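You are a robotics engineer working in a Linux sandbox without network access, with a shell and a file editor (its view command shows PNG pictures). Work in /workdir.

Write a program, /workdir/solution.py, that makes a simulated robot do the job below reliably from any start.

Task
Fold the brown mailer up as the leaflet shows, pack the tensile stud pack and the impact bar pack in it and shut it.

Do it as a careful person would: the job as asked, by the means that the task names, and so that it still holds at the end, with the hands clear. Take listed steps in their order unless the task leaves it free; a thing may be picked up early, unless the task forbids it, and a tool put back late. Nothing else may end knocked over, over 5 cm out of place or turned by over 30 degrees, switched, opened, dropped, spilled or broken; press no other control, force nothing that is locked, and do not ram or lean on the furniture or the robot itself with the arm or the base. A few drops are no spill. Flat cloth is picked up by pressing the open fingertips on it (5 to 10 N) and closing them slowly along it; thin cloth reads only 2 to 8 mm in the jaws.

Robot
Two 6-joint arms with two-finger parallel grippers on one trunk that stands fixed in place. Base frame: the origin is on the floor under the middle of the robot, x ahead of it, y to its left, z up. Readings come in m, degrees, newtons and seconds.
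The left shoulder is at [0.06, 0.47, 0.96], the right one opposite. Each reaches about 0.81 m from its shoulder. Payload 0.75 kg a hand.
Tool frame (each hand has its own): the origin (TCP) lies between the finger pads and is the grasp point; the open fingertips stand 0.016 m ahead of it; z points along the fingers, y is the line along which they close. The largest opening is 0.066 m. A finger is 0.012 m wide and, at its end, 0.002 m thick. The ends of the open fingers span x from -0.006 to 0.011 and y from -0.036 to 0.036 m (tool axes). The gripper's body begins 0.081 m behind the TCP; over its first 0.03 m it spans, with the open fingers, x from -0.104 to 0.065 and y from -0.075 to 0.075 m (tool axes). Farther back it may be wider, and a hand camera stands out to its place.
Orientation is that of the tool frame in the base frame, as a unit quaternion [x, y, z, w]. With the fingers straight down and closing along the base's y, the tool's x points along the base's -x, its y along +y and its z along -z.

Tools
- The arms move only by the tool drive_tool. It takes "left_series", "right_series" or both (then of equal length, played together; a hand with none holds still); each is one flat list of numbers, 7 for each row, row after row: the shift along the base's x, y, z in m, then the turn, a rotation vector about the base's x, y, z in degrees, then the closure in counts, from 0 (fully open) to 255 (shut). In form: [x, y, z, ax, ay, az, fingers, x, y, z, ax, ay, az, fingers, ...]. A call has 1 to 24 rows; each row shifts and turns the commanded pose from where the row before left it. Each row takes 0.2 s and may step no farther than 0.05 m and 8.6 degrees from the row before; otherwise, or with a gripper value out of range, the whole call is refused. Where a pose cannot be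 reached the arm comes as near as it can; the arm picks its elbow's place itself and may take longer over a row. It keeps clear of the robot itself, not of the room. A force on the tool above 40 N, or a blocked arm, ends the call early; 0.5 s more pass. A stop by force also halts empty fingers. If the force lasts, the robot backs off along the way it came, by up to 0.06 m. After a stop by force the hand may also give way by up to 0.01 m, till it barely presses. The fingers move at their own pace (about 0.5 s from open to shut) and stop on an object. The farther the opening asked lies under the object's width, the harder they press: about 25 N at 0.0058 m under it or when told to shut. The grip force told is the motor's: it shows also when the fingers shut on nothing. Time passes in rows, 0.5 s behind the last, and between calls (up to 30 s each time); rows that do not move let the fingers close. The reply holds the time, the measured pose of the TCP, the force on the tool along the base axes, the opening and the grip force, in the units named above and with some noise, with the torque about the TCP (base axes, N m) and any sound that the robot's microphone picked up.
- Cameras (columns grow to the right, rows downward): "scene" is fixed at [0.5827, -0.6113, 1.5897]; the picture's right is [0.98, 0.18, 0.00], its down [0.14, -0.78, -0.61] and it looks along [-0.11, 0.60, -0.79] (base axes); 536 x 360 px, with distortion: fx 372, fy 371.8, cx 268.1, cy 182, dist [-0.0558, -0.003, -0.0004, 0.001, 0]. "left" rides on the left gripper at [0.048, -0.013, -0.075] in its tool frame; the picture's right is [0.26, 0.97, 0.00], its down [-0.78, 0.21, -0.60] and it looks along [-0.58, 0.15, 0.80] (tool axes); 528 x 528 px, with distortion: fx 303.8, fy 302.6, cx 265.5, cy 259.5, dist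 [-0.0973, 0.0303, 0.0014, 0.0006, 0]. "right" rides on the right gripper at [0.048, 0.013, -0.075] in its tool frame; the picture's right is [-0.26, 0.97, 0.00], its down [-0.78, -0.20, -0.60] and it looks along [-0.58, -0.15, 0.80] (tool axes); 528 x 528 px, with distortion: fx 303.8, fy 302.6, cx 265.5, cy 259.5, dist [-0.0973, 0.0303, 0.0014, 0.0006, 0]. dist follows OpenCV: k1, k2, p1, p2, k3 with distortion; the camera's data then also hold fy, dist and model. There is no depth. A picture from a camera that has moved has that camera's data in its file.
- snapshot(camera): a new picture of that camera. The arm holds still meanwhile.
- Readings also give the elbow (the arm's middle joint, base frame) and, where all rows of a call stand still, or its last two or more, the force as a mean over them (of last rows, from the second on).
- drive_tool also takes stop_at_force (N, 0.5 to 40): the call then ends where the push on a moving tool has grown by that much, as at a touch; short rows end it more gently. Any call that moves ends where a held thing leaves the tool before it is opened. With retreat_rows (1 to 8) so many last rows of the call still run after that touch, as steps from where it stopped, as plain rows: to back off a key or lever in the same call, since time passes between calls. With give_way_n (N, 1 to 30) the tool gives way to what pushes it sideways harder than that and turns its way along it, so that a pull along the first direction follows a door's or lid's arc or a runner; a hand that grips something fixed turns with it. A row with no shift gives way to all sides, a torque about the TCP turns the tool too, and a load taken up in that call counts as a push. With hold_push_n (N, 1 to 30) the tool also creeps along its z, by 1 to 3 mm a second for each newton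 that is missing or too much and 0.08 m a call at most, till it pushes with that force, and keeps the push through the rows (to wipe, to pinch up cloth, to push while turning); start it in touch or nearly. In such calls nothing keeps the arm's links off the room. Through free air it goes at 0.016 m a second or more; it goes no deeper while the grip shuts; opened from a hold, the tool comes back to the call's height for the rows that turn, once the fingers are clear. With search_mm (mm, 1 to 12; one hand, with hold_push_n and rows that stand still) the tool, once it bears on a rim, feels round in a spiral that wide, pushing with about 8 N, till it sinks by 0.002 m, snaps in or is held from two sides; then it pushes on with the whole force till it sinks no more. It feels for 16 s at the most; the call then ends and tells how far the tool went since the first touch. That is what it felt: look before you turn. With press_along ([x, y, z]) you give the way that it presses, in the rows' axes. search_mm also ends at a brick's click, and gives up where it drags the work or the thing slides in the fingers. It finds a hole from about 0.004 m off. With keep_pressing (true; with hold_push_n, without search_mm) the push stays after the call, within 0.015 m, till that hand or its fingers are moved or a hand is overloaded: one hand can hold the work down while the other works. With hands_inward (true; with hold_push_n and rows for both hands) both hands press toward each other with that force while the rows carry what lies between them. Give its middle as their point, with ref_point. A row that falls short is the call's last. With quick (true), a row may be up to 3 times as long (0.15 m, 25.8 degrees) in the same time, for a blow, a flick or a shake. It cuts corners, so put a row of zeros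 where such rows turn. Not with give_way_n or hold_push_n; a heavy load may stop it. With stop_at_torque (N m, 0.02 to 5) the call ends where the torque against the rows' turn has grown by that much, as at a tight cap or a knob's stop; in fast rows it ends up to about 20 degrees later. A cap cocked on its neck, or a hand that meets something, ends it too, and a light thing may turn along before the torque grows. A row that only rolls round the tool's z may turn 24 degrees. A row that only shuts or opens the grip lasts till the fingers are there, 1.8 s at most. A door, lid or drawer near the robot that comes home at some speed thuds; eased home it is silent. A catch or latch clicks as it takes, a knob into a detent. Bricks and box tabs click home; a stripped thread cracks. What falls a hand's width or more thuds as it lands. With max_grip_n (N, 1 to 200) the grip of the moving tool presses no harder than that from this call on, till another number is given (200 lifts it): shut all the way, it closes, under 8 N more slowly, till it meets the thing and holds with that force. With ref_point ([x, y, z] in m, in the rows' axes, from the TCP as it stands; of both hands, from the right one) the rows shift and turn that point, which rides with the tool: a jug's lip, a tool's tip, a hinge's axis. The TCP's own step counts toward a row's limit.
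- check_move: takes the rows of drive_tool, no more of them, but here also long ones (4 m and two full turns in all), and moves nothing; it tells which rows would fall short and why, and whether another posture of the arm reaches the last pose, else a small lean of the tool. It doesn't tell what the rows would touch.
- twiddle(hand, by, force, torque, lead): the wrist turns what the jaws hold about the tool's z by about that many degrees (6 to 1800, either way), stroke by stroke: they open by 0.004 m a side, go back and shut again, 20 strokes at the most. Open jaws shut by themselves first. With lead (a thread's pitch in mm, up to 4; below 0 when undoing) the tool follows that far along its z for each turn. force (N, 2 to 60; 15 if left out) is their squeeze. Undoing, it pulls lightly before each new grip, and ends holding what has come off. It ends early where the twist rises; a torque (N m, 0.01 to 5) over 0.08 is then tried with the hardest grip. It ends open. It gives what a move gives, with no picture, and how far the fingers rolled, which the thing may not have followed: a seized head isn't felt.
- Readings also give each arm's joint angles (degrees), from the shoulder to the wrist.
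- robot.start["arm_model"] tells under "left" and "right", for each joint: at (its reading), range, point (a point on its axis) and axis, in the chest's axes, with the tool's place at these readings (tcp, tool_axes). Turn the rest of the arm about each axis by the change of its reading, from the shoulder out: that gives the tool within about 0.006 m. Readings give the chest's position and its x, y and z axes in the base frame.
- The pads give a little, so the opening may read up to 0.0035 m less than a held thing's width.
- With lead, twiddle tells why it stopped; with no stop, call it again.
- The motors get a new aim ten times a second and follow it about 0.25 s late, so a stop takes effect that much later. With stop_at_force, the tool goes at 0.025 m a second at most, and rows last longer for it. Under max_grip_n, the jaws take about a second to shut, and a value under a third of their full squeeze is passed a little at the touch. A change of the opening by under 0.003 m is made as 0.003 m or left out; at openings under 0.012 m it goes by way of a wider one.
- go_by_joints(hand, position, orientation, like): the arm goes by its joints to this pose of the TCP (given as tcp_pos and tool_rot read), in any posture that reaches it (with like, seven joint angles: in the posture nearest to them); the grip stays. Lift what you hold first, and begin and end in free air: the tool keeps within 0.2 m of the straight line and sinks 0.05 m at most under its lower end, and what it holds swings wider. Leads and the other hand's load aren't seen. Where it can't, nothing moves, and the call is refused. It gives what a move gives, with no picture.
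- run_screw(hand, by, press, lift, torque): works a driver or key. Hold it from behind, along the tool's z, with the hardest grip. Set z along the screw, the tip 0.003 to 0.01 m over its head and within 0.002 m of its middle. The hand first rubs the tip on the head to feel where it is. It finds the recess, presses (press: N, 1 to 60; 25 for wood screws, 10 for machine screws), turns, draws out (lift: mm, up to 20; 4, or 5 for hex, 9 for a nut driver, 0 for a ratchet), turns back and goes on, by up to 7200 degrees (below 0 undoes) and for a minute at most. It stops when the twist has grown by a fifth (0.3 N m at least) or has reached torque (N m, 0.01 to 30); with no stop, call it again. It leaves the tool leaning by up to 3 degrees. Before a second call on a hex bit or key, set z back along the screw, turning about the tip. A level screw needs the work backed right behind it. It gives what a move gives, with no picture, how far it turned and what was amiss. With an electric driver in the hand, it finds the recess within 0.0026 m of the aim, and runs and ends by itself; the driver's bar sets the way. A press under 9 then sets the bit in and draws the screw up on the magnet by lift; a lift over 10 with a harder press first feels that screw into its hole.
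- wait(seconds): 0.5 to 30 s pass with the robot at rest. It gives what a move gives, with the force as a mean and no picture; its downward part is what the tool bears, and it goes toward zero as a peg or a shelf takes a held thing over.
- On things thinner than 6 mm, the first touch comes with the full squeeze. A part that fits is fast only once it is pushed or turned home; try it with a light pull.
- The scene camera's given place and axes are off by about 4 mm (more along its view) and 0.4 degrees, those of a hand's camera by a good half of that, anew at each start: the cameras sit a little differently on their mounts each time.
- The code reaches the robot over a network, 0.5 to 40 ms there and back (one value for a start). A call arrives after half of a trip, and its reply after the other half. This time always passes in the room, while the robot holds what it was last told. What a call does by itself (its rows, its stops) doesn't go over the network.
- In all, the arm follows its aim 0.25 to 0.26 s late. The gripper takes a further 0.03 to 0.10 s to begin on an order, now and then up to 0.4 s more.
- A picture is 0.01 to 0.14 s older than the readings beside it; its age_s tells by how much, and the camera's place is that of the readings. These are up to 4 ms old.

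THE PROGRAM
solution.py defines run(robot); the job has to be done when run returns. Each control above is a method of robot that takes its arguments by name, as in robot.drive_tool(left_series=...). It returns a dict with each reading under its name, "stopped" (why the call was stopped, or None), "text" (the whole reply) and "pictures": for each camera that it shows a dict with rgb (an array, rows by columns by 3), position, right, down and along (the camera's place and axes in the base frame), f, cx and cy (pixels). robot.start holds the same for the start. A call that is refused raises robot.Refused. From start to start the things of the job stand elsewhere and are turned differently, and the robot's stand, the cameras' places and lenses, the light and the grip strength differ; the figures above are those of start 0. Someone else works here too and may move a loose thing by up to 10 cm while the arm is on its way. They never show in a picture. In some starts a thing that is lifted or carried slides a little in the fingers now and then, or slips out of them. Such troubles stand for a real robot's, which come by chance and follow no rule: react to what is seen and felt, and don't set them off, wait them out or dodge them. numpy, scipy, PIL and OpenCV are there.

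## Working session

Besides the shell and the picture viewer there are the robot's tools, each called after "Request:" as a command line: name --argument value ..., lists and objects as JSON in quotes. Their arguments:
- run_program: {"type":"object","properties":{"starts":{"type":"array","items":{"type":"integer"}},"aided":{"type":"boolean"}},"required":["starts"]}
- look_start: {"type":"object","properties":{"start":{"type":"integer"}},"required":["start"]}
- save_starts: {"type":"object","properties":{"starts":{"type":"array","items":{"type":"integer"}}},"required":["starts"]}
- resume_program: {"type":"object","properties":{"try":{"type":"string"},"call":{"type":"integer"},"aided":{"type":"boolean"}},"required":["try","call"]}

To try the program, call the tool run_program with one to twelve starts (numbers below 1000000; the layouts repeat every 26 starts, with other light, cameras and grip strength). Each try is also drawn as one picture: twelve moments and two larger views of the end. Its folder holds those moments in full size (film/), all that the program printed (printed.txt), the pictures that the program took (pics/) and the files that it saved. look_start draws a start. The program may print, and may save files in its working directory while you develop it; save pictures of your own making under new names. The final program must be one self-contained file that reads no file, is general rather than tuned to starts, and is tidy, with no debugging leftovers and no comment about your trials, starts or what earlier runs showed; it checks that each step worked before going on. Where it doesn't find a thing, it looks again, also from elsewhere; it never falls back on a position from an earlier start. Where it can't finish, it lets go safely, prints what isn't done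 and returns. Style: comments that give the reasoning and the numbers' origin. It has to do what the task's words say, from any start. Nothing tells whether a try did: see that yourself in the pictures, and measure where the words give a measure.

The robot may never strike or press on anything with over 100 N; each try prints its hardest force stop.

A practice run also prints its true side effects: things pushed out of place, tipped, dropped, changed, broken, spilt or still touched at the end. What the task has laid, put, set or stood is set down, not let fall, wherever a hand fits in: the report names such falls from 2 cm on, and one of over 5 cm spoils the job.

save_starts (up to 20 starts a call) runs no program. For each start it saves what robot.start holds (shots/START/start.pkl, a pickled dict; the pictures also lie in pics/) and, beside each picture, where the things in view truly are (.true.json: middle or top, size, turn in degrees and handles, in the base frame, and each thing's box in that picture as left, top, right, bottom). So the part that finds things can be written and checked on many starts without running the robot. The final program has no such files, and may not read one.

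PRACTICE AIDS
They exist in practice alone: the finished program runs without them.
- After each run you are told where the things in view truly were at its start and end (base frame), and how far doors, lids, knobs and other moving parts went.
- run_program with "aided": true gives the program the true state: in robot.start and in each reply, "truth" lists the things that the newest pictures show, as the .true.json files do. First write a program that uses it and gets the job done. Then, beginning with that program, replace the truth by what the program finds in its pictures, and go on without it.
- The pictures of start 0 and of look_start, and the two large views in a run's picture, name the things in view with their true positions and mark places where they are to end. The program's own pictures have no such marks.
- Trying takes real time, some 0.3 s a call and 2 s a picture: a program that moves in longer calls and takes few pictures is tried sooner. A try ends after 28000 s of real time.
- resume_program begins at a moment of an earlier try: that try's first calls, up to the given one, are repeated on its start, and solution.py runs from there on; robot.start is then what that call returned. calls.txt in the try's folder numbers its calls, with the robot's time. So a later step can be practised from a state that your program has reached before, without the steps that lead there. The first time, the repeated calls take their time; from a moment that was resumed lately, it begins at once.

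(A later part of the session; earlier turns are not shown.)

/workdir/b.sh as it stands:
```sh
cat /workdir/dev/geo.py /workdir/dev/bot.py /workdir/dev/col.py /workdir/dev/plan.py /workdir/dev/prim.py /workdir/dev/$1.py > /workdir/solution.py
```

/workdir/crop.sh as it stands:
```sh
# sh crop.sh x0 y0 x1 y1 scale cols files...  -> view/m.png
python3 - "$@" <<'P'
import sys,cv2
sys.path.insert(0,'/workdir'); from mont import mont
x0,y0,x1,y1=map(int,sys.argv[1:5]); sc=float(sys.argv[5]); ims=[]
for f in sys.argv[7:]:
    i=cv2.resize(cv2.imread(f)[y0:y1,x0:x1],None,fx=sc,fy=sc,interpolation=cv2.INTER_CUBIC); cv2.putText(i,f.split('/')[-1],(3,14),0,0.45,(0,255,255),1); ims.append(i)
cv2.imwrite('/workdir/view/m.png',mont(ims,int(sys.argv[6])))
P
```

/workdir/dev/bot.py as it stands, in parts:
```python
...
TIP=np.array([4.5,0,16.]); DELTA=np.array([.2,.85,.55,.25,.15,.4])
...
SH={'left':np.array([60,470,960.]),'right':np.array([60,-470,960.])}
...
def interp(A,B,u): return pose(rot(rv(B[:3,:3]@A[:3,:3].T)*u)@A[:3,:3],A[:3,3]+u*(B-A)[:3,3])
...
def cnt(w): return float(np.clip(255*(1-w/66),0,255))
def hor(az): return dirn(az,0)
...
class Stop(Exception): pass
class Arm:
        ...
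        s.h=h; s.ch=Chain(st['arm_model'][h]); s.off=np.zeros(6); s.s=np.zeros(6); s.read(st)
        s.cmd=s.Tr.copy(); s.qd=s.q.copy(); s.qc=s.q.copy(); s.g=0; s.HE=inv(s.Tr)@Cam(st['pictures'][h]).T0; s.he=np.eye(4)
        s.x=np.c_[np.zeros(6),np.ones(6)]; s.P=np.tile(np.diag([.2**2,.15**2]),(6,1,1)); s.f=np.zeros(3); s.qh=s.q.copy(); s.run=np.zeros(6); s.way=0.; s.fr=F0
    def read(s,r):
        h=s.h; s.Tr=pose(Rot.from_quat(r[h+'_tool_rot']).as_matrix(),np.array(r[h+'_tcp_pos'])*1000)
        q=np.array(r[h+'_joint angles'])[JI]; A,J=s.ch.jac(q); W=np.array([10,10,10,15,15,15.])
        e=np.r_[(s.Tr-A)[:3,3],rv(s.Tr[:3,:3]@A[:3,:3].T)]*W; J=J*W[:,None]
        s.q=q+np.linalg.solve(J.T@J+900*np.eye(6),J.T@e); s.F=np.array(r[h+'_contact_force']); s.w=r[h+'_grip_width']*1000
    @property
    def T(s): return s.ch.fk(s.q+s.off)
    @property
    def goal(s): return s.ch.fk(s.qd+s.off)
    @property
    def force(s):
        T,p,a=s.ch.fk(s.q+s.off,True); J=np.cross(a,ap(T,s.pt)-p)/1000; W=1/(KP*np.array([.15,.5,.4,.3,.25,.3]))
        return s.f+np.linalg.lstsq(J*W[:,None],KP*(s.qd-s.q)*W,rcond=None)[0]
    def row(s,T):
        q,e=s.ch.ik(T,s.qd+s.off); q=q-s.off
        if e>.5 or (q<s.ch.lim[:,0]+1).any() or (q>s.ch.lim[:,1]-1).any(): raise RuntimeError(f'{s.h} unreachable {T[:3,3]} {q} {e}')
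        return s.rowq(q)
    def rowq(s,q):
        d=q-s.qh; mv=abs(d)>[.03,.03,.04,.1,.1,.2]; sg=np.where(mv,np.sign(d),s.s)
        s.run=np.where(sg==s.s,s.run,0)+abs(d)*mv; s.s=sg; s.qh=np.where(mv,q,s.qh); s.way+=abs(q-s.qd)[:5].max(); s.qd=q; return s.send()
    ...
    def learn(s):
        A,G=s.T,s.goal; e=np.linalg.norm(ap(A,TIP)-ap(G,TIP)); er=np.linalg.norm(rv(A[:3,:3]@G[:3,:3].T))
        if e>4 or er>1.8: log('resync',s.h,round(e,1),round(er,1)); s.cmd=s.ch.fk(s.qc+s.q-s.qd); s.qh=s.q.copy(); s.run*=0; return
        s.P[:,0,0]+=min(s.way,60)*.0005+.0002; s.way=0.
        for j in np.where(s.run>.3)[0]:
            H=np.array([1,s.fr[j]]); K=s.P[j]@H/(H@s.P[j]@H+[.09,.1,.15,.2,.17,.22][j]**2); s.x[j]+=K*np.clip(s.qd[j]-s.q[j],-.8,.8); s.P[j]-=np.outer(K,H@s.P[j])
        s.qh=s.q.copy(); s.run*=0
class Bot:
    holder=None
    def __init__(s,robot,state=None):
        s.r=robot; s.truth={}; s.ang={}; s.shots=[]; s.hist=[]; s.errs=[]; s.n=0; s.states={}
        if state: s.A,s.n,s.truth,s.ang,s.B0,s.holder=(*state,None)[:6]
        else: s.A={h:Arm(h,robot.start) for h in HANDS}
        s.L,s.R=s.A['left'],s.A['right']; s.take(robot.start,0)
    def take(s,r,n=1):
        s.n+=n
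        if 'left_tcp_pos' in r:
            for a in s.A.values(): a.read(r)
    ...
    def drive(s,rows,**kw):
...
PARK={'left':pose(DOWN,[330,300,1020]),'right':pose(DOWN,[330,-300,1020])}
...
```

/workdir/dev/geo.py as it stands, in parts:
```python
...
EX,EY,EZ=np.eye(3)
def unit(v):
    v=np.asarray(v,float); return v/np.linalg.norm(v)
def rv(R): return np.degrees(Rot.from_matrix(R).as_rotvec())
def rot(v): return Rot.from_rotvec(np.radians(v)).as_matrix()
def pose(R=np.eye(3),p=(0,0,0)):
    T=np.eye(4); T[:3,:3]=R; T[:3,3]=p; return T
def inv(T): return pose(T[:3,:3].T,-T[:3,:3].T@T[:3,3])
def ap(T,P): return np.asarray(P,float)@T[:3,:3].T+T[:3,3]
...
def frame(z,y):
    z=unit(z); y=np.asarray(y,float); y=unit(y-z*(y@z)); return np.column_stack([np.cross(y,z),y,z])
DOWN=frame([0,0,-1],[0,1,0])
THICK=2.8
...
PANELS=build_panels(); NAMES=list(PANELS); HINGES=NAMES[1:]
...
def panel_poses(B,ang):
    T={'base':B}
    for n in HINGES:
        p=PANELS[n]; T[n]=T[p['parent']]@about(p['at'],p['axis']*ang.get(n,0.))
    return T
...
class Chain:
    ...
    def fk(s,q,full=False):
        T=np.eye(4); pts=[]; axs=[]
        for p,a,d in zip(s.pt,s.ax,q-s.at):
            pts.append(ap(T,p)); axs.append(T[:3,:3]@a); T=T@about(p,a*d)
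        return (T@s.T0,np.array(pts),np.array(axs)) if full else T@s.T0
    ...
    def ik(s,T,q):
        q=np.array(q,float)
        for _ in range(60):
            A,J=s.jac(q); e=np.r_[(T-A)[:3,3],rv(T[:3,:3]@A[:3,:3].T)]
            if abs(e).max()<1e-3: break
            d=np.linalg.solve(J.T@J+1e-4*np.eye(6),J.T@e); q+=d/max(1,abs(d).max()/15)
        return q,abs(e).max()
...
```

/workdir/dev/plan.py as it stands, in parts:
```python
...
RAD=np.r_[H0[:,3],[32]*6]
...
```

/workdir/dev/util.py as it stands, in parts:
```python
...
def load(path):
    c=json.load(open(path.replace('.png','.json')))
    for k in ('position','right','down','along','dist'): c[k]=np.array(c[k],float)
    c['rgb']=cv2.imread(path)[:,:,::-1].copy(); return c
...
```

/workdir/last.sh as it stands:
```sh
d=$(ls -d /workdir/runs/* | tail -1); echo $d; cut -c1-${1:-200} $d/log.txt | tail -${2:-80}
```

```bash
cd /workdir && sh last.sh 200 | grep -E "bearL[0-7] " | cut -c1-150; sh crop.sh 130 40 370 260 2 3 runs/042_start4/film/0[5-9]*.png runs/042_start4/film/10*.png
```

```text
174 bearL0 w=0 l tip [-137.7   71.8   22.4] err [ 0.3 -0.5  0.8] P [ 2.1 -0.1 -0.1] box [-1.  0. -1.] -69.0 0 bearL=11.9 back=69.5
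175 bearL1 w=0 l tip [-134.7   56.4   28.3] err [ 0.2  1.3 -0. ] P [ 3.3 -0.2 -0.2] box [-1.  0. -1.] -69.0 0 bearL=26.3 back=73.7
176 bearL2 w=0 l tip [-124.4   43.5   34.9] err [-0.1  2.7  0.9] P [ 8.5  0.9 -2.5] box [-1.  0. -1.] -69.0 0 bearL=50.7 back=74.0
177 bearL3 w=0 l tip [-107.    36.7   39. ] err [1.1 4.6 1.6] P [ 6.6  0.1 -1.3] box [-1.  0. -1.] -69.0 0 bearL=80.5 back=73.9
178 bearL4 w=0 l tip [-94.1  47.8  38.4] err [-4.6 17.4  0.4] P [ 15.2  -2.9 -13.4] box [ 2.  8. -1.] -75.0 0 bearL=90.7 back=81.8
179 bearL5 w=0 l tip [-79.2  61.8  36.7] err [-7.3 25.5  1. ] P [ 17.8  -5.6 -35.4] box [ 9. 17. -1.] -84.0 0 bearL=95.0 back=83.6
180 bearL6 w=0 l tip [-55.5  40.   29.4] err [ 3.1 -8.5 -1.5] P [  4.4   2.3 -18.2] box [10. 19. -1.] -85.0 0 bearL=95.9 back=68.6
181 bearL7 w=0 l tip [-52.6  56.7  22.2] err [ 0.7 -2.9 -4.3] P [  3.    1.5 -14.8] box [10. 20. -1.] -85.0 0 bearL=50.8 back=60.5
```

View /workdir/view/m.png

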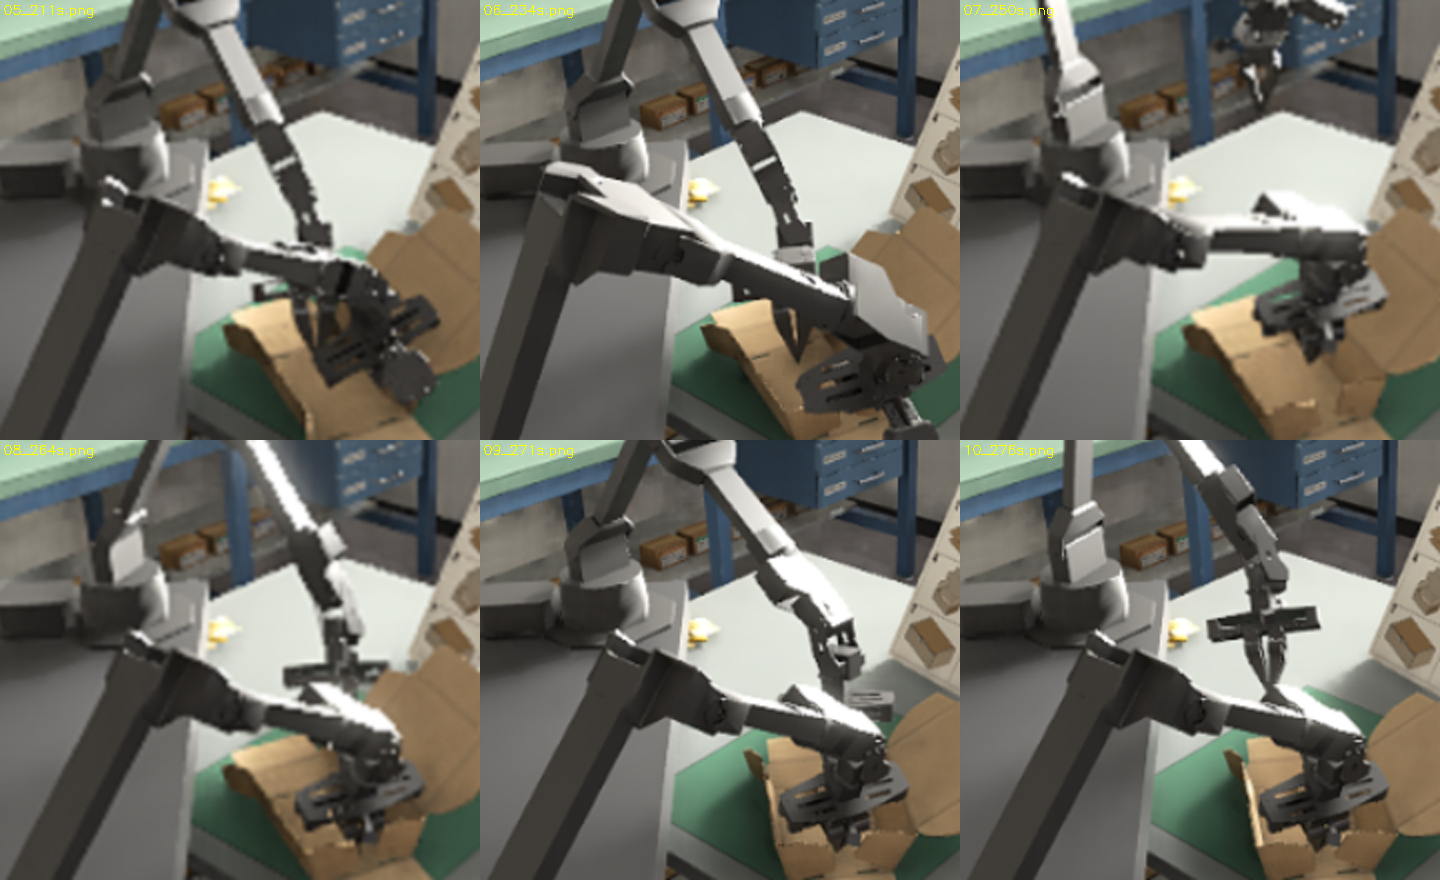

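```bash
cd /workdir
cat > dev/plan2.py <<'E'
def spin(axis,deg):
    K=np.cross(np.eye(3),axis); t=np.radians(deg)[...,None,None]; return np.eye(3)+np.sin(t)*K+(1-np.cos(t))*(K@K)
def arc(c,r,th,out,up=EZ,off=0.):
    t=np.radians(th); e=np.cos(t)*out+np.sin(t)*up; n=np.sin(t)*out-np.cos(t)*up; return np.asarray(c,float)+r*e+off*n
def place(x,y,yaw): return pose(rot([0,0,yaw]),[x,y,741.4])
class Reach:
    def __init__(s,ch):
        T,p,a=ch.fk(np.zeros(6),True); s.ch=ch; s.S=p[1]; s.a=a; s.R0=T[:3,:3]; s.w=ap(inv(T),p[4]); s.er=np.cross(a[1],EZ)
        s.L=np.linalg.norm([p[2]-p[1],p[4]-p[2]],axis=1); s.p0=[np.arctan2(-d[2],d@s.er) for d in(p[2]-p[1],p[4]-p[2])]
        s.E=np.column_stack([a[3],a[4],np.cross(a[3],a[4])])
    def __call__(s,T):
        W=T[:,:3,:3]@s.w+T[:,:3,3]; d=W-s.S; x,y=d@s.er,d@s.a[1]; az=np.degrees(np.arctan2(y,x)); r=np.hypot(x,y); D=np.hypot(r,d[:,2]); l1,l2=s.L
        pit=np.arctan2(-d[:,2],r); p1=pit-np.arccos(np.clip((D*D+l1*l1-l2*l2)/(2*D*l1),-1,1)); p2=pit+np.arccos(np.clip((D*D+l2*l2-l1*l1)/(2*D*l2),-1,1))
        q2=np.degrees(p1-s.p0[0]); q23=np.degrees(p2-s.p0[1]); A=spin(EZ,az); M=s.E.T@np.swapaxes(A@spin(s.a[1],q23),1,2)@T[:,:3,:3]@s.R0.T@s.E
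        q=np.column_stack([az*s.a[0][2],q2,q23-q2,*np.degrees([np.arctan2(M[:,1,0],-M[:,2,0]),np.arccos(np.clip(M[:,0,0],-1,1)),np.arctan2(M[:,0,1],M[:,0,2])])])
        elbow=s.S+l1*(np.cos(p1)[:,None]*(A@s.er)-np.sin(p1)[:,None]*EZ)
        return q,W,elbow,l1+l2-D
FINGER=np.array([(4.5,1.5,12,4),(4.5,4,-2,9),(2,9,-22,15),(-12,13,-46,15),(12,13,-46,15),(0,13,-66,20)],float)
BODY=np.array([(0,y,-88,24) for y in(-56,-20,20,56)]+[(48,0,-77,22),(-45,0,-108,30),(-78,0,-108,30),(0,0,-120,34),(0,0,-160,36),(0,0,-200,36)],float)
FOREARM=np.array([.17,.34,.5,.67,.84,1]); RAD=np.r_[FINGER[:,3],FINGER[:,3],BODY[:,3],[32]*6]; NF=2*len(FINGER)
BOXES=np.array([(0,0,-87.5,25,75,12.5),(45,0,-77,20,28,15),(-64.5,0,-110,39.5,28,29.5),(0,0,-165,32,36,65)],np.float32)
CORNERS=np.array([(x,y,16.) for x in(0,9.5) for y in(-2,2)])
def balls(a,T,w):
    q,W,E,slack=Reach(a.ch)(T); F=FINGER[:,:3]+[0,w/2,0]; C=np.vstack([F,F*[1,-1,1],BODY[:,:3]])
    return np.concatenate([C@np.swapaxes(T[:,:3,:3],1,2)+T[:,None,:3,3],W[:,None]+(E-W)[:,None]*FOREARM[:,None]],1),q,slack
def gap_box(P,T,half,rad=RAD):
    d=abs((P-T[:3,3])@T[:3,:3])-half; return np.linalg.norm(np.maximum(d,0),axis=-1)+np.minimum(d.max(-1),0)-rad
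def hand_gaps(T,w,P):
    """least distances of the points P from the fingers and from the gripper's body, for each pose"""
    if not len(P): return np.full((2,len(T)),99.)
    R=T[:,:3,:3].astype(np.float32); P=(P-T[0,:3,3]).astype(np.float32); o=np.einsum('ni,nij->jn',T[:,:3,3]-T[0,:3,3],T[:,:3,:3]).astype(np.float32)
    x,y,z=[R[:,:,k]@P.T-o[k][:,None] for k in range(3)]; y=abs(y); t=y-np.float32(w/2); a=16-z; f=np.maximum(-t,-a)
    for g in((t-2-.39*a)/1.073,(x-10-.27*a)/1.036,(-x-.5-.42*a)/1.085,np.maximum(t,abs(x))-27,a-97): np.maximum(f,g,out=f)
    body=np.min([np.maximum(np.maximum(abs(x-c[0])-c[3],y-c[4]),abs(z-c[2])-c[5]).min(1) for c in BOXES],0)
    return np.array([f.min(1),body])
def panel_points(poly,step=7.,grid=16.):
    P=[a+(b-a)*u for a,b in zip(poly,np.roll(poly,-1,0)) for u in np.arange(0,1,1/np.ceil(np.linalg.norm(b-a)/step))]; lo,hi=poly.min(0),poly.max(0)
    P+=[(x,y) for x in np.arange(lo[0]+grid/2,hi[0],grid) for y in np.arange(lo[1]+grid/2,hi[1],grid) if cv2.pointPolygonTest(poly.astype(np.float32),(x,y),True)>4]
    return np.c_[P,np.zeros(len(P))]
CLOUD={n:panel_points(p['poly']) for n,p in PANELS.items()}
def card(B,ang,names=HINGES):
    T=panel_poses(np.eye(4),ang); P=np.vstack([np.zeros((0,3))]+[ap(T[n],CLOUD[n]) for n in names]); return ap(B,P[P[:,2]>4])
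PLATE=(pose(p=[30,0,810]),np.array([150,600,20.]))
EASY=dict(reach=30,limit=12,wrist=20,plate=25,table=15,things=25,hands=35,body=25,finger=9,touch=12)
def penalty(m): return sum(10*(np.maximum(1-v/EASY[k],0))**2+100*(v<0) for k,v in m.items())
def margins(b,h,T,w,cloud,touch=(),avoid=None,keep=None,things=None):
    a=b.A[h]; P,q,slack=balls(a,T,w); lim=a.ch.lim; qq=q-a.off
    m=dict(reach=slack-12,limit=np.minimum(qq-lim[:,0],lim[:,1]-qq).min(1)-3,wrist=q[:,4]-10,plate=gap_box(P,*PLATE).min(1)-3,table=(P[:,NF:,2]-RAD[NF:]).min(1)-b.B0[2,3])
    things=list(b.things.values()) if things is None else things
    if things: m['things']=np.min([gap_box(P,*t).min(1) for t in things],0)
    k=np.arange(len(T))
    def prune(n):
        nonlocal k,m,P
        if keep is not None and len(k)>n: i=np.argsort(penalty(m)+keep[k])[:n]; k=k[i]; P=P[i]; m={n_:v[i] for n_,v in m.items()}
    prune(1500)
    if avoid is None: o=b.A[OTHER[h]]; avoid=swept(o,[(o.goal,o.width)])
    if len(avoid):
        Q=P.reshape(-1,3); d=np.sqrt(np.maximum((Q*Q).sum(1)[:,None]+(avoid[:,:3]**2).sum(1)-2*Q@avoid[:,:3].T,0))-avoid[:,3]; m['hands']=(d.min(1).reshape(len(P),-1)-RAD).min(1)
    prune(900); f,body=hand_gaps(T[k],w,cloud)-1.4; ft,bt=hand_gaps(T[k],w,touch)-1.4
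    m.update(finger=f,body=np.minimum(body,bt)-2,touch=ft+12)
    return m,q[k],k
OTHER=dict(left='right',right='left')
def swept(a,poses):
    S=np.vstack([np.c_[balls(a,T[None],w)[0][0],RAD] for T,w in poses]); return S[np.unique(np.round(S/[14,14,14,6]),axis=0,return_index=True)[1]]
def all_orientations(top=72,step=9,roll=15):
    R=[]
    for l in range(0,top+1,step):
        n=max(1,round(360*np.sin(np.radians(l))/step))
        for az in np.arange(n)*360/n: R.append(rot(hor(az+90)*l)@spin(EZ,np.arange(0,360,roll))@DOWN)
    return np.concatenate(R)
ANY=all_orientations()
def tilted(out,lean,side,flip): return rot(np.cross(EZ,out)*lean)@rot(out*side)@frame(-EZ,out*flip)
class At:
    """one waypoint with its choice of tool orientations, in the box frame"""
    def __init__(s,p,R=ANY,w=0.,pt=TIP,n=None,cost=0.,ang={},touch=(),skip=(),back=0.,f=(0,0,0),things=None):
        s.R=R=np.asarray(R); s.w=w; s.ang=ang; s.touch=touch; s.skip=skip; s.f=np.asarray(f,float); s.things=things; s.cost=cost+np.zeros(len(R)); s.pt=np.broadcast_to(np.asarray(pt,float),(len(R),3))
        s.p=np.asarray(p,float)-back*R[:,:,2]
        if n is not None: s.p=s.p-np.outer((np.einsum('nij,kj,i->nk',R,CORNERS-TIP,n)).max(1),n)
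        s.T=np.tile(np.eye(4),(len(R),1,1)); s.T[:,:3,:3]=R; s.T[:,:3,3]=s.p-np.einsum('nij,nj->ni',R,s.pt); s.B=None
class Way:
    """the chosen pose of a waypoint"""
    def __init__(s,at,i,B): s.T=B@at.T[i]; s.R=at.R[i]; s.p=at.p[i]; s.pt=at.pt[i]; s.w=at.w; s.f=at.f; s.ang=at.ang; s.i=i
def plan(b,h,S,tag='',avoid=None,extra=(),turn=30.,stiff=1.,strict=True):
    """the chain of orientations through the waypoints S that keeps best clear and turns least"""
    L=[]
    for s in S:
        B=b.B0 if s.B is None else s.B; ang={**b.ang,**s.ang}; names=[n for n in HINGES if n not in s.touch and n not in s.skip]
        m,q,k=margins(b,h,B@s.T,s.w,np.vstack([card(B,ang,names),*extra]),card(B,ang,s.touch),avoid,s.cost,s.things); c=penalty(m)+s.cost[k]; R=s.R[k].reshape(-1,9); prev=None
        if L:
            c0,q0,R0=L[-1][:3]; d=np.degrees(np.arccos(np.clip((R@R0.T-1)/2,-1,1))); dq=np.max([abs(q[:,j,None]-q0[:,j]) for j in(3,5)],0)
            t=c0+stiff*(d/12)**2+(dq/40)**2+200*((d>turn)|(dq>60)); prev=t.argmin(1); c=c+t.min(1)
        L.append((c,q,R,prev,k,m,B))
    i=L[-1][0].argmin(); total=L[-1][0][i]; out=[]; low={}
    for s,(c,q,R,prev,k,m,B) in zip(S[::-1],L[::-1]):
        out.insert(0,Way(s,k[i],B)); out[0].q=q[i]
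        for n,v in m.items(): low[n]=min(low.get(n,99),v[i])
        if prev is not None: i=prev[i]
    log('plan',tag,h,round(total),{k:round(v) for k,v in low.items() if v<EASY[k]*.8}); b.last=total
    if strict and total>=100+10*len(S): raise Stop()
    return out
def travel(b,h,T,w=None,v=45.,extra=()):
    a=b.A[h]; rc=Reach(a.ch); q0=a.qd+a.off; q1=a.ch.ik(T,rc(T[None])[0][0])[0]; cloud=np.vstack([card(b.B0,b.ang),*extra]); w0=a.width; w=w0 if w is None else w; best=None
    def lifted(T,z,pull):
        p=T[:3,3]; return rc(pose(T[:3,:3],p+[0,0,z]+pull*unit((SH[h]-p)*[1,1,0]))[None])[0][0]
    for cost,z,pull in((0,0,0),(1,60,0),(2,60,80),(2.5,130,40),(3,130,140),(4,200,120),(4.5,60,200),(5,260,200)):
        K=[q0,q1] if z==0 else [q0,lifted(a.goal,z,pull),lifted(T,z,pull),q1]; Q=[]
        for qa,qb in zip(K,K[1:]):
            n=int(np.ceil((abs(qb-qa)*[1.9,1.9,1.5,1.2,1.2,1]).max()/(v/5)*1.3+1e-6)); Q+=list(qa+(qb-qa)*((np.arange(n)+1)/n)[:,None])
        m,*_=margins(b,h,np.array([a.ch.fk(q) for q in Q]),max(w,w0),cloud); m['body']=np.minimum(m['body'],m.pop('finger')); m['floor']=0*m['body']; del m['floor']; c=penalty(m).max()+cost
        if not best or c<best[0]: best=(c,Q,m)
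        if best[0]<=cost+.5: break
    if best[0]>8: log('travel',h,{k:round(x.min()) for k,x in best[2].items() if x.min()<EASY[k]*.6})
    a.g=cnt(w); rows=[]
    for q in best[1]:
        q=q-a.off; A,C=a.ch.fk(a.qd),a.ch.fk(q); n=int(max(np.linalg.norm((A-C)[:3,3])/40,np.linalg.norm(rv(A[:3,:3].T@C[:3,:3]))/7))+1; qa=a.qd
        rows+=[a.rowq(qa+(q-qa)*(k+1)/n) for k in range(n)]
    b.drive({h:rows}); a.learn()
E
python3 - <<'E'
s=open('/workdir/dev/bot.py').read()
s=s.replace("    @property\n    def goal(s)","    @property\n    def width(s): return 66*(1-s.g/255)\n    @property\n    def goal(s)").replace("    holder=None\n","    holder=None; things={}\n")
open('/workdir/dev/bot.py','w').write(s)
E
cat > dev/ops.py <<'E'
V=lambda *a:np.array(a,float); O=np.zeros(3)
def face(ang,name,u,v,off=THICK/2):
    """point on a panel's outer face, and the direction that folds it; u,v are the flat blank's coordinates"""
    T=panel_poses(np.eye(4),ang)[name]; return ap(T,[u,v,-off]),T[:3,2]
def ear_way(b,name,top=172,r=43,h=26):
    sx=1 if name[-1]=='R' else -1; sy=1 if name[0]=='b' else -1; wall='back' if sy>0 else 'front'; f0=b.ang[name]; S=[]
    def at(t,gap=0,**k):
        ang={name:t,wall:b.ang[wall]+np.interp(t,[f0,f0+30,90,110],[0,6,6,0])}; p,n=face(ang,name,sx*(94.9+r),sy*(61.5+h))
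        return At(p-n*gap,n=n,ang=ang,f=n*1.4*(gap==0),**k)
    S=[at(f0,9,back=60),at(f0,9,back=25),at(f0,9)]+[at(t,touch=(name,)) for t in np.r_[np.linspace(f0+12,top-8,8),top]]
    return S
def hold_way(b,spots,toward,lean=25):
    c=np.linalg.norm(-ANY[:,:2,2]-np.sin(np.radians(lean))*hor(toward)[:2],axis=1)*4+100*(ANY[:,2,2]>-.7); k=c<50
    R=np.tile(ANY[k],(len(spots),1,1)); p=np.repeat([(*q,1.4) for q in spots],k.sum(),0); c=np.tile(c[k],len(spots))
    return [At(p,R,n=-EZ,cost=c,back=z) for z in(70,0)]
E
cat > dev/off.py <<'E'
# offline helper: b = Bot on a saved start without a robot
import sys,pickle,json,os,time,numpy as np
os.makedirs('/tmp/dry',exist_ok=True); os.chdir('/tmp/dry')
for f in('geo','bot','plan2','ops'): exec(open(f'/workdir/dev/{f}.py').read())
def log(*a): print(*a)
class Fake: pass
def bot(n=4):
    r=Fake(); r.start=pickle.load(open(f'/workdir/shots/{n}/start.pkl','rb')); b=Bot(r); b.ang={n:0. for n in HINGES}
    for h,a in b.A.items(): a.qd=Reach(a.ch)(PARK[h][None])[0][0]
    return b
def show(W):
    for w in W:
        z=-w.R[:,2]; print('   ',w.p.round(),'lean',round(np.degrees(np.arccos(z[2]))),'az',round(np.degrees(np.arctan2(z[1],z[0]))),'camx',w.R[:,0].round(1),'q',w.q.round())
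E
cat > /tmp/t.py <<'E'
exec(open('/workdir/dev/off.py').read())
b=bot(); b.B0=place(345,90,-90); b.ang.update(back=70,lid=-22,front=73)
for n in('bearR','fearR','bearL','fearL'):
    h='right' if n[-1]=='R' else 'left'; sx=1 if h=='right' else -1; t=time.time()
    W=plan(b,h,ear_way(b,n),n,avoid=(),strict=False); 
    if n[0]=='b': show(W[2::2])
    H=plan(b,OTHER[h],hold_way(b,[(-sx*55,0)],90+90*sx),'hold',avoid=swept(b.A[h],[(w.T,w.w) for w in W]),strict=False); show(H[1:]); b.ang[n]=90; print(time.time()-t)
E
python3 /tmp/t.py
```

```text
plan bearR right 17 {'finger': 1, 'body': 15, 'touch': 9}
    [138.  83.  20.] lean 54 az 11 camx [ 0.6 -0.6 -0.6] q [ 32.  50.  86.  75.  52. -83.]
    [133.  47.  30.] lean 63 az 10 camx [ 0.5 -0.6 -0.7] q [ 33.  48.  96.  91.  55. -99.]
    [108.  28.  35.] lean 63 az 0 camx [ 0.4 -0.5 -0.8] q [  40.   44.  104.  110.   47. -116.]
    [76. 34. 38.] lean 63 az -10 camx [ 0.3 -0.6 -0.7] q [  46.   44.  103.  127.   39. -116.]
    [55. 56. 30.] lean 63 az -20 camx [ 0.2 -0.5 -0.8] q [  50.   47.   99.  145.   32. -134.]
plan hold left 2 {'body': 18}
    [-55.   0.   3.] lean 18 az 180 camx [-0.8  0.5 -0.3] q [  43.   30.  112.   29.   28. -102.]
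0.7257001399993896
plan fearR right 125 {'table': 11, 'finger': -2, 'touch': 8}
plan hold left 2 {'body': 18}
    [-55.   0.   3.] lean 18 az 180 camx [-0.8  0.5 -0.3] q [  43.   30.  112.   29.   28. -102.]
0.5975925922393799
plan bearL left 16 {'finger': 3, 'body': 12, 'touch': 9}
    [-138.   84.   20.] lean 54 az 158 camx [-0.6 -0.6 -0.5] q [ 11.  46.  95.  58.  69. -87.]
    [-133.   48.   30.] lean 54 az 180 camx [-0.4 -0.7 -0.6] q [  12.   35.  121.   84.   53. -104.]
    [-108.   28.   35.] lean 54 az -169 camx [-0.4 -0.6 -0.7] q [  20.   30.  131.  106.   46. -123.]
    [-76.  34.  38.] lean 54 az -169 camx [-0.4 -0.6 -0.7] q [  25.   31.  127.  109.   44. -120.]
    [-55.  55.  30.] lean 54 az -146 camx [-0.2 -0.7 -0.7] q [  36.   31.  129.  152.   36. -143.]
plan hold right 4 {'body': 18}
    [55.  0.  2.] lean 9 az -60 camx [0.3 1.  0.1] q [ 63.  55.  61.  -6.  57. -99.]
0.5957655906677246
plan fearL left 130 {'finger': -4, 'touch': 7}
plan hold right 4 {'body': 18}
    [55.  0.  2.] lean 9 az -60 camx [0.3 1.  0.1] q [ 63.  55.  61.  -6.  57. -99.]
0.5934441089630127
```

```bash
cd /workdir && ls -la . dev && cat b.sh && wc -l dev/*.py
```

```text
.:
total 92
drwxr-xr-x  8 agent agent  4096 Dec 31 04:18 .
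drwxr-xr-x 22 root  root   4096 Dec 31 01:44 ..
-rw-r--r--  1 agent agent   148 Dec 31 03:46 b.sh
-rw-r--r--  1 agent agent   470 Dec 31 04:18 crop.sh
drwxr-xr-x  2 agent agent  4096 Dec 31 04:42 dev
-rw-r--r--  1 agent agent    93 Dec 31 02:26 last.sh
-rw-r--r--  1 agent agent   707 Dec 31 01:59 mont.py
drwxr-xr-x  2 agent agent  4096 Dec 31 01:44 pics
drwxr-xr-x 52 agent agent  4096 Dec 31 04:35 runs
drwxr-xr-x 42 agent agent  4096 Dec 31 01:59 shots
-rw-r--r--  1 agent agent 36006 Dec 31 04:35 solution.py
drwxr-xr-x  3 agent agent  4096 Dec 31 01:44 start0
drwxr-xr-x  2 agent agent  4096 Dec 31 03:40 view

dev:
total 228
drwxr-xr-x 2 agent agent  4096 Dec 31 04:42 .
drwxr-xr-x 8 agent agent  4096 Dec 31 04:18 ..
-rw-r--r-- 1 agent agent 10656 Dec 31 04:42 bot.py
-rw-r--r-- 1 agent agent  1266 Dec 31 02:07 cal1.py
-rw-r--r-- 1 agent agent  2357 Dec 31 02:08 cal2.py
-rw-r--r-- 1 agent agent  1447 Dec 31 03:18 col.py
-rw-r--r-- 1 agent agent  2850 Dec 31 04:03 dry.py
-rw-r--r-- 1 agent agent  1572 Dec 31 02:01 e1.py
-rw-r--r-- 1 agent agent  1067 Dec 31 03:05 e10.py
-rw-r--r-- 1 agent agent  1454 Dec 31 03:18 e11.py
-rw-r--r-- 1 agent agent  1467 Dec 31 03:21 e12.py
-rw-r--r-- 1 agent agent  1775 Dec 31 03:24 e13.py
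-rw-r--r-- 1 agent agent  2374 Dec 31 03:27 e14.py
-rw-r--r-- 1 agent agent  1938 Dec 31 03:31 e15.py
-rw-r--r-- 1 agent agent   752 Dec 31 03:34 e16.py
-rw-r--r-- 1 agent agent  1278 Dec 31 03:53 e17.py
-rw-r--r-- 1 agent agent   696 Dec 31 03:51 e18.py
-rw-r--r-- 1 agent agent   410 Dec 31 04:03 e19.py
-rw-r--r-- 1 agent agent   818 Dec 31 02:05 e2.py
-rw-r--r-- 1 agent agent   145 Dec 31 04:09 e20.py
-rw-r--r-- 1 agent agent  1131 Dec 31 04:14 e21.py
-rw-r--r-- 1 agent agent  1510 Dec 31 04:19 e22.py
-rw-r--r-- 1 agent agent   140 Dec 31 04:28 e23.py
-rw-r--r-- 1 agent agent  1176 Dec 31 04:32 e24.py
-rw-r--r-- 1 agent agent   385 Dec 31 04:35 e25.py
-rw-r--r-- 1 agent agent   805 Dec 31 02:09 e3.py
-rw-r--r-- 1 agent agent  1076 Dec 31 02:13 e4.py
-rw-r--r-- 1 agent agent   717 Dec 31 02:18 e5.py
-rw-r--r-- 1 agent agent  1025 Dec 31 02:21 e6.py
-rw-r--r-- 1 agent agent  1276 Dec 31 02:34 e7.py
-rw-r--r-- 1 agent agent  1661 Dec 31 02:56 e8.py
-rw-r--r-- 1 agent agent  1809 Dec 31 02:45 e9.py
-rw-r--r-- 1 agent agent  7793 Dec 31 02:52 geo.py
-rw-r--r-- 1 agent agent   839 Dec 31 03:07 handview.py
-rw-r--r-- 1 agent agent  1654 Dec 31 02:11 id1.py
-rw-r--r-- 1 agent agent   561 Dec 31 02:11 id2.py
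-rw-r--r-- 1 agent agent  1254 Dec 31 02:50 id3.py
-rw-r--r-- 1 agent agent  1703 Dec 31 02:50 id4.py
-rw-r--r-- 1 agent agent  1752 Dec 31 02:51 id5.py
-rw-r--r-- 1 agent agent  2269 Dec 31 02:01 lib0.py
-rw-r--r-- 1 agent agent   801 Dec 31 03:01 maps.py
-rw-r--r-- 1 agent agent   951 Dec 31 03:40 maps2.py
-rw-r--r-- 1 agent agent   696 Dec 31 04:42 off.py
-rw-r--r-- 1 agent agent  1089 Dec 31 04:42 ops.py
-rw-r--r-- 1 agent agent  3766 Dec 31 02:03 outline.py
-rw-r--r-- 1 agent agent  4853 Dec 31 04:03 plan.py
-rw-r--r-- 1 agent agent  9043 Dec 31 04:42 plan2.py
-rw-r--r-- 1 agent agent 10937 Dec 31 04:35 prim.py
-rw-r--r-- 1 agent agent   546 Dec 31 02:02 util.py
cat /workdir/dev/geo.py /workdir/dev/bot.py /workdir/dev/col.py /workdir/dev/plan.py /workdir/dev/prim.py /workdir/dev/$1.py > /workdir/solution.py
  167 dev/bot.py
   22 dev/cal1.py
   38 dev/cal2.py
   21 dev/col.py
   56 dev/dry.py
   20 dev/e1.py
   16 dev/e10.py
   23 dev/e11.py
   25 dev/e12.py
   25 dev/e13.py
   34 dev/e14.py
   26 dev/e15.py
   12 dev/e16.py
   15 dev/e17.py
   11 dev/e18.py
    5 dev/e19.py
   14 dev/e2.py
    3 dev/e20.py
   15 dev/e21.py
   14 dev/e22.py
    3 dev/e23.py
   13 dev/e24.py
    5 dev/e25.py
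   14 dev/e3.py
   14 dev/e4.py
   11 dev/e5.py
   12 dev/e6.py
   17 dev/e7.py
   22 dev/e8.py
   30 dev/e9.py
  128 dev/geo.py
   13 dev/handview.py
   21 dev/id1.py
    9 dev/id2.py
   18 dev/id3.py
   23 dev/id4.py
   28 dev/id5.py
   42 dev/lib0.py
   14 dev/maps.py
   15 dev/maps2.py
   13 dev/off.py
   15 dev/ops.py
   63 dev/outline.py
   69 dev/plan.py
  117 dev/plan2.py
  135 dev/prim.py
   10 dev/util.py
 1436 total
```

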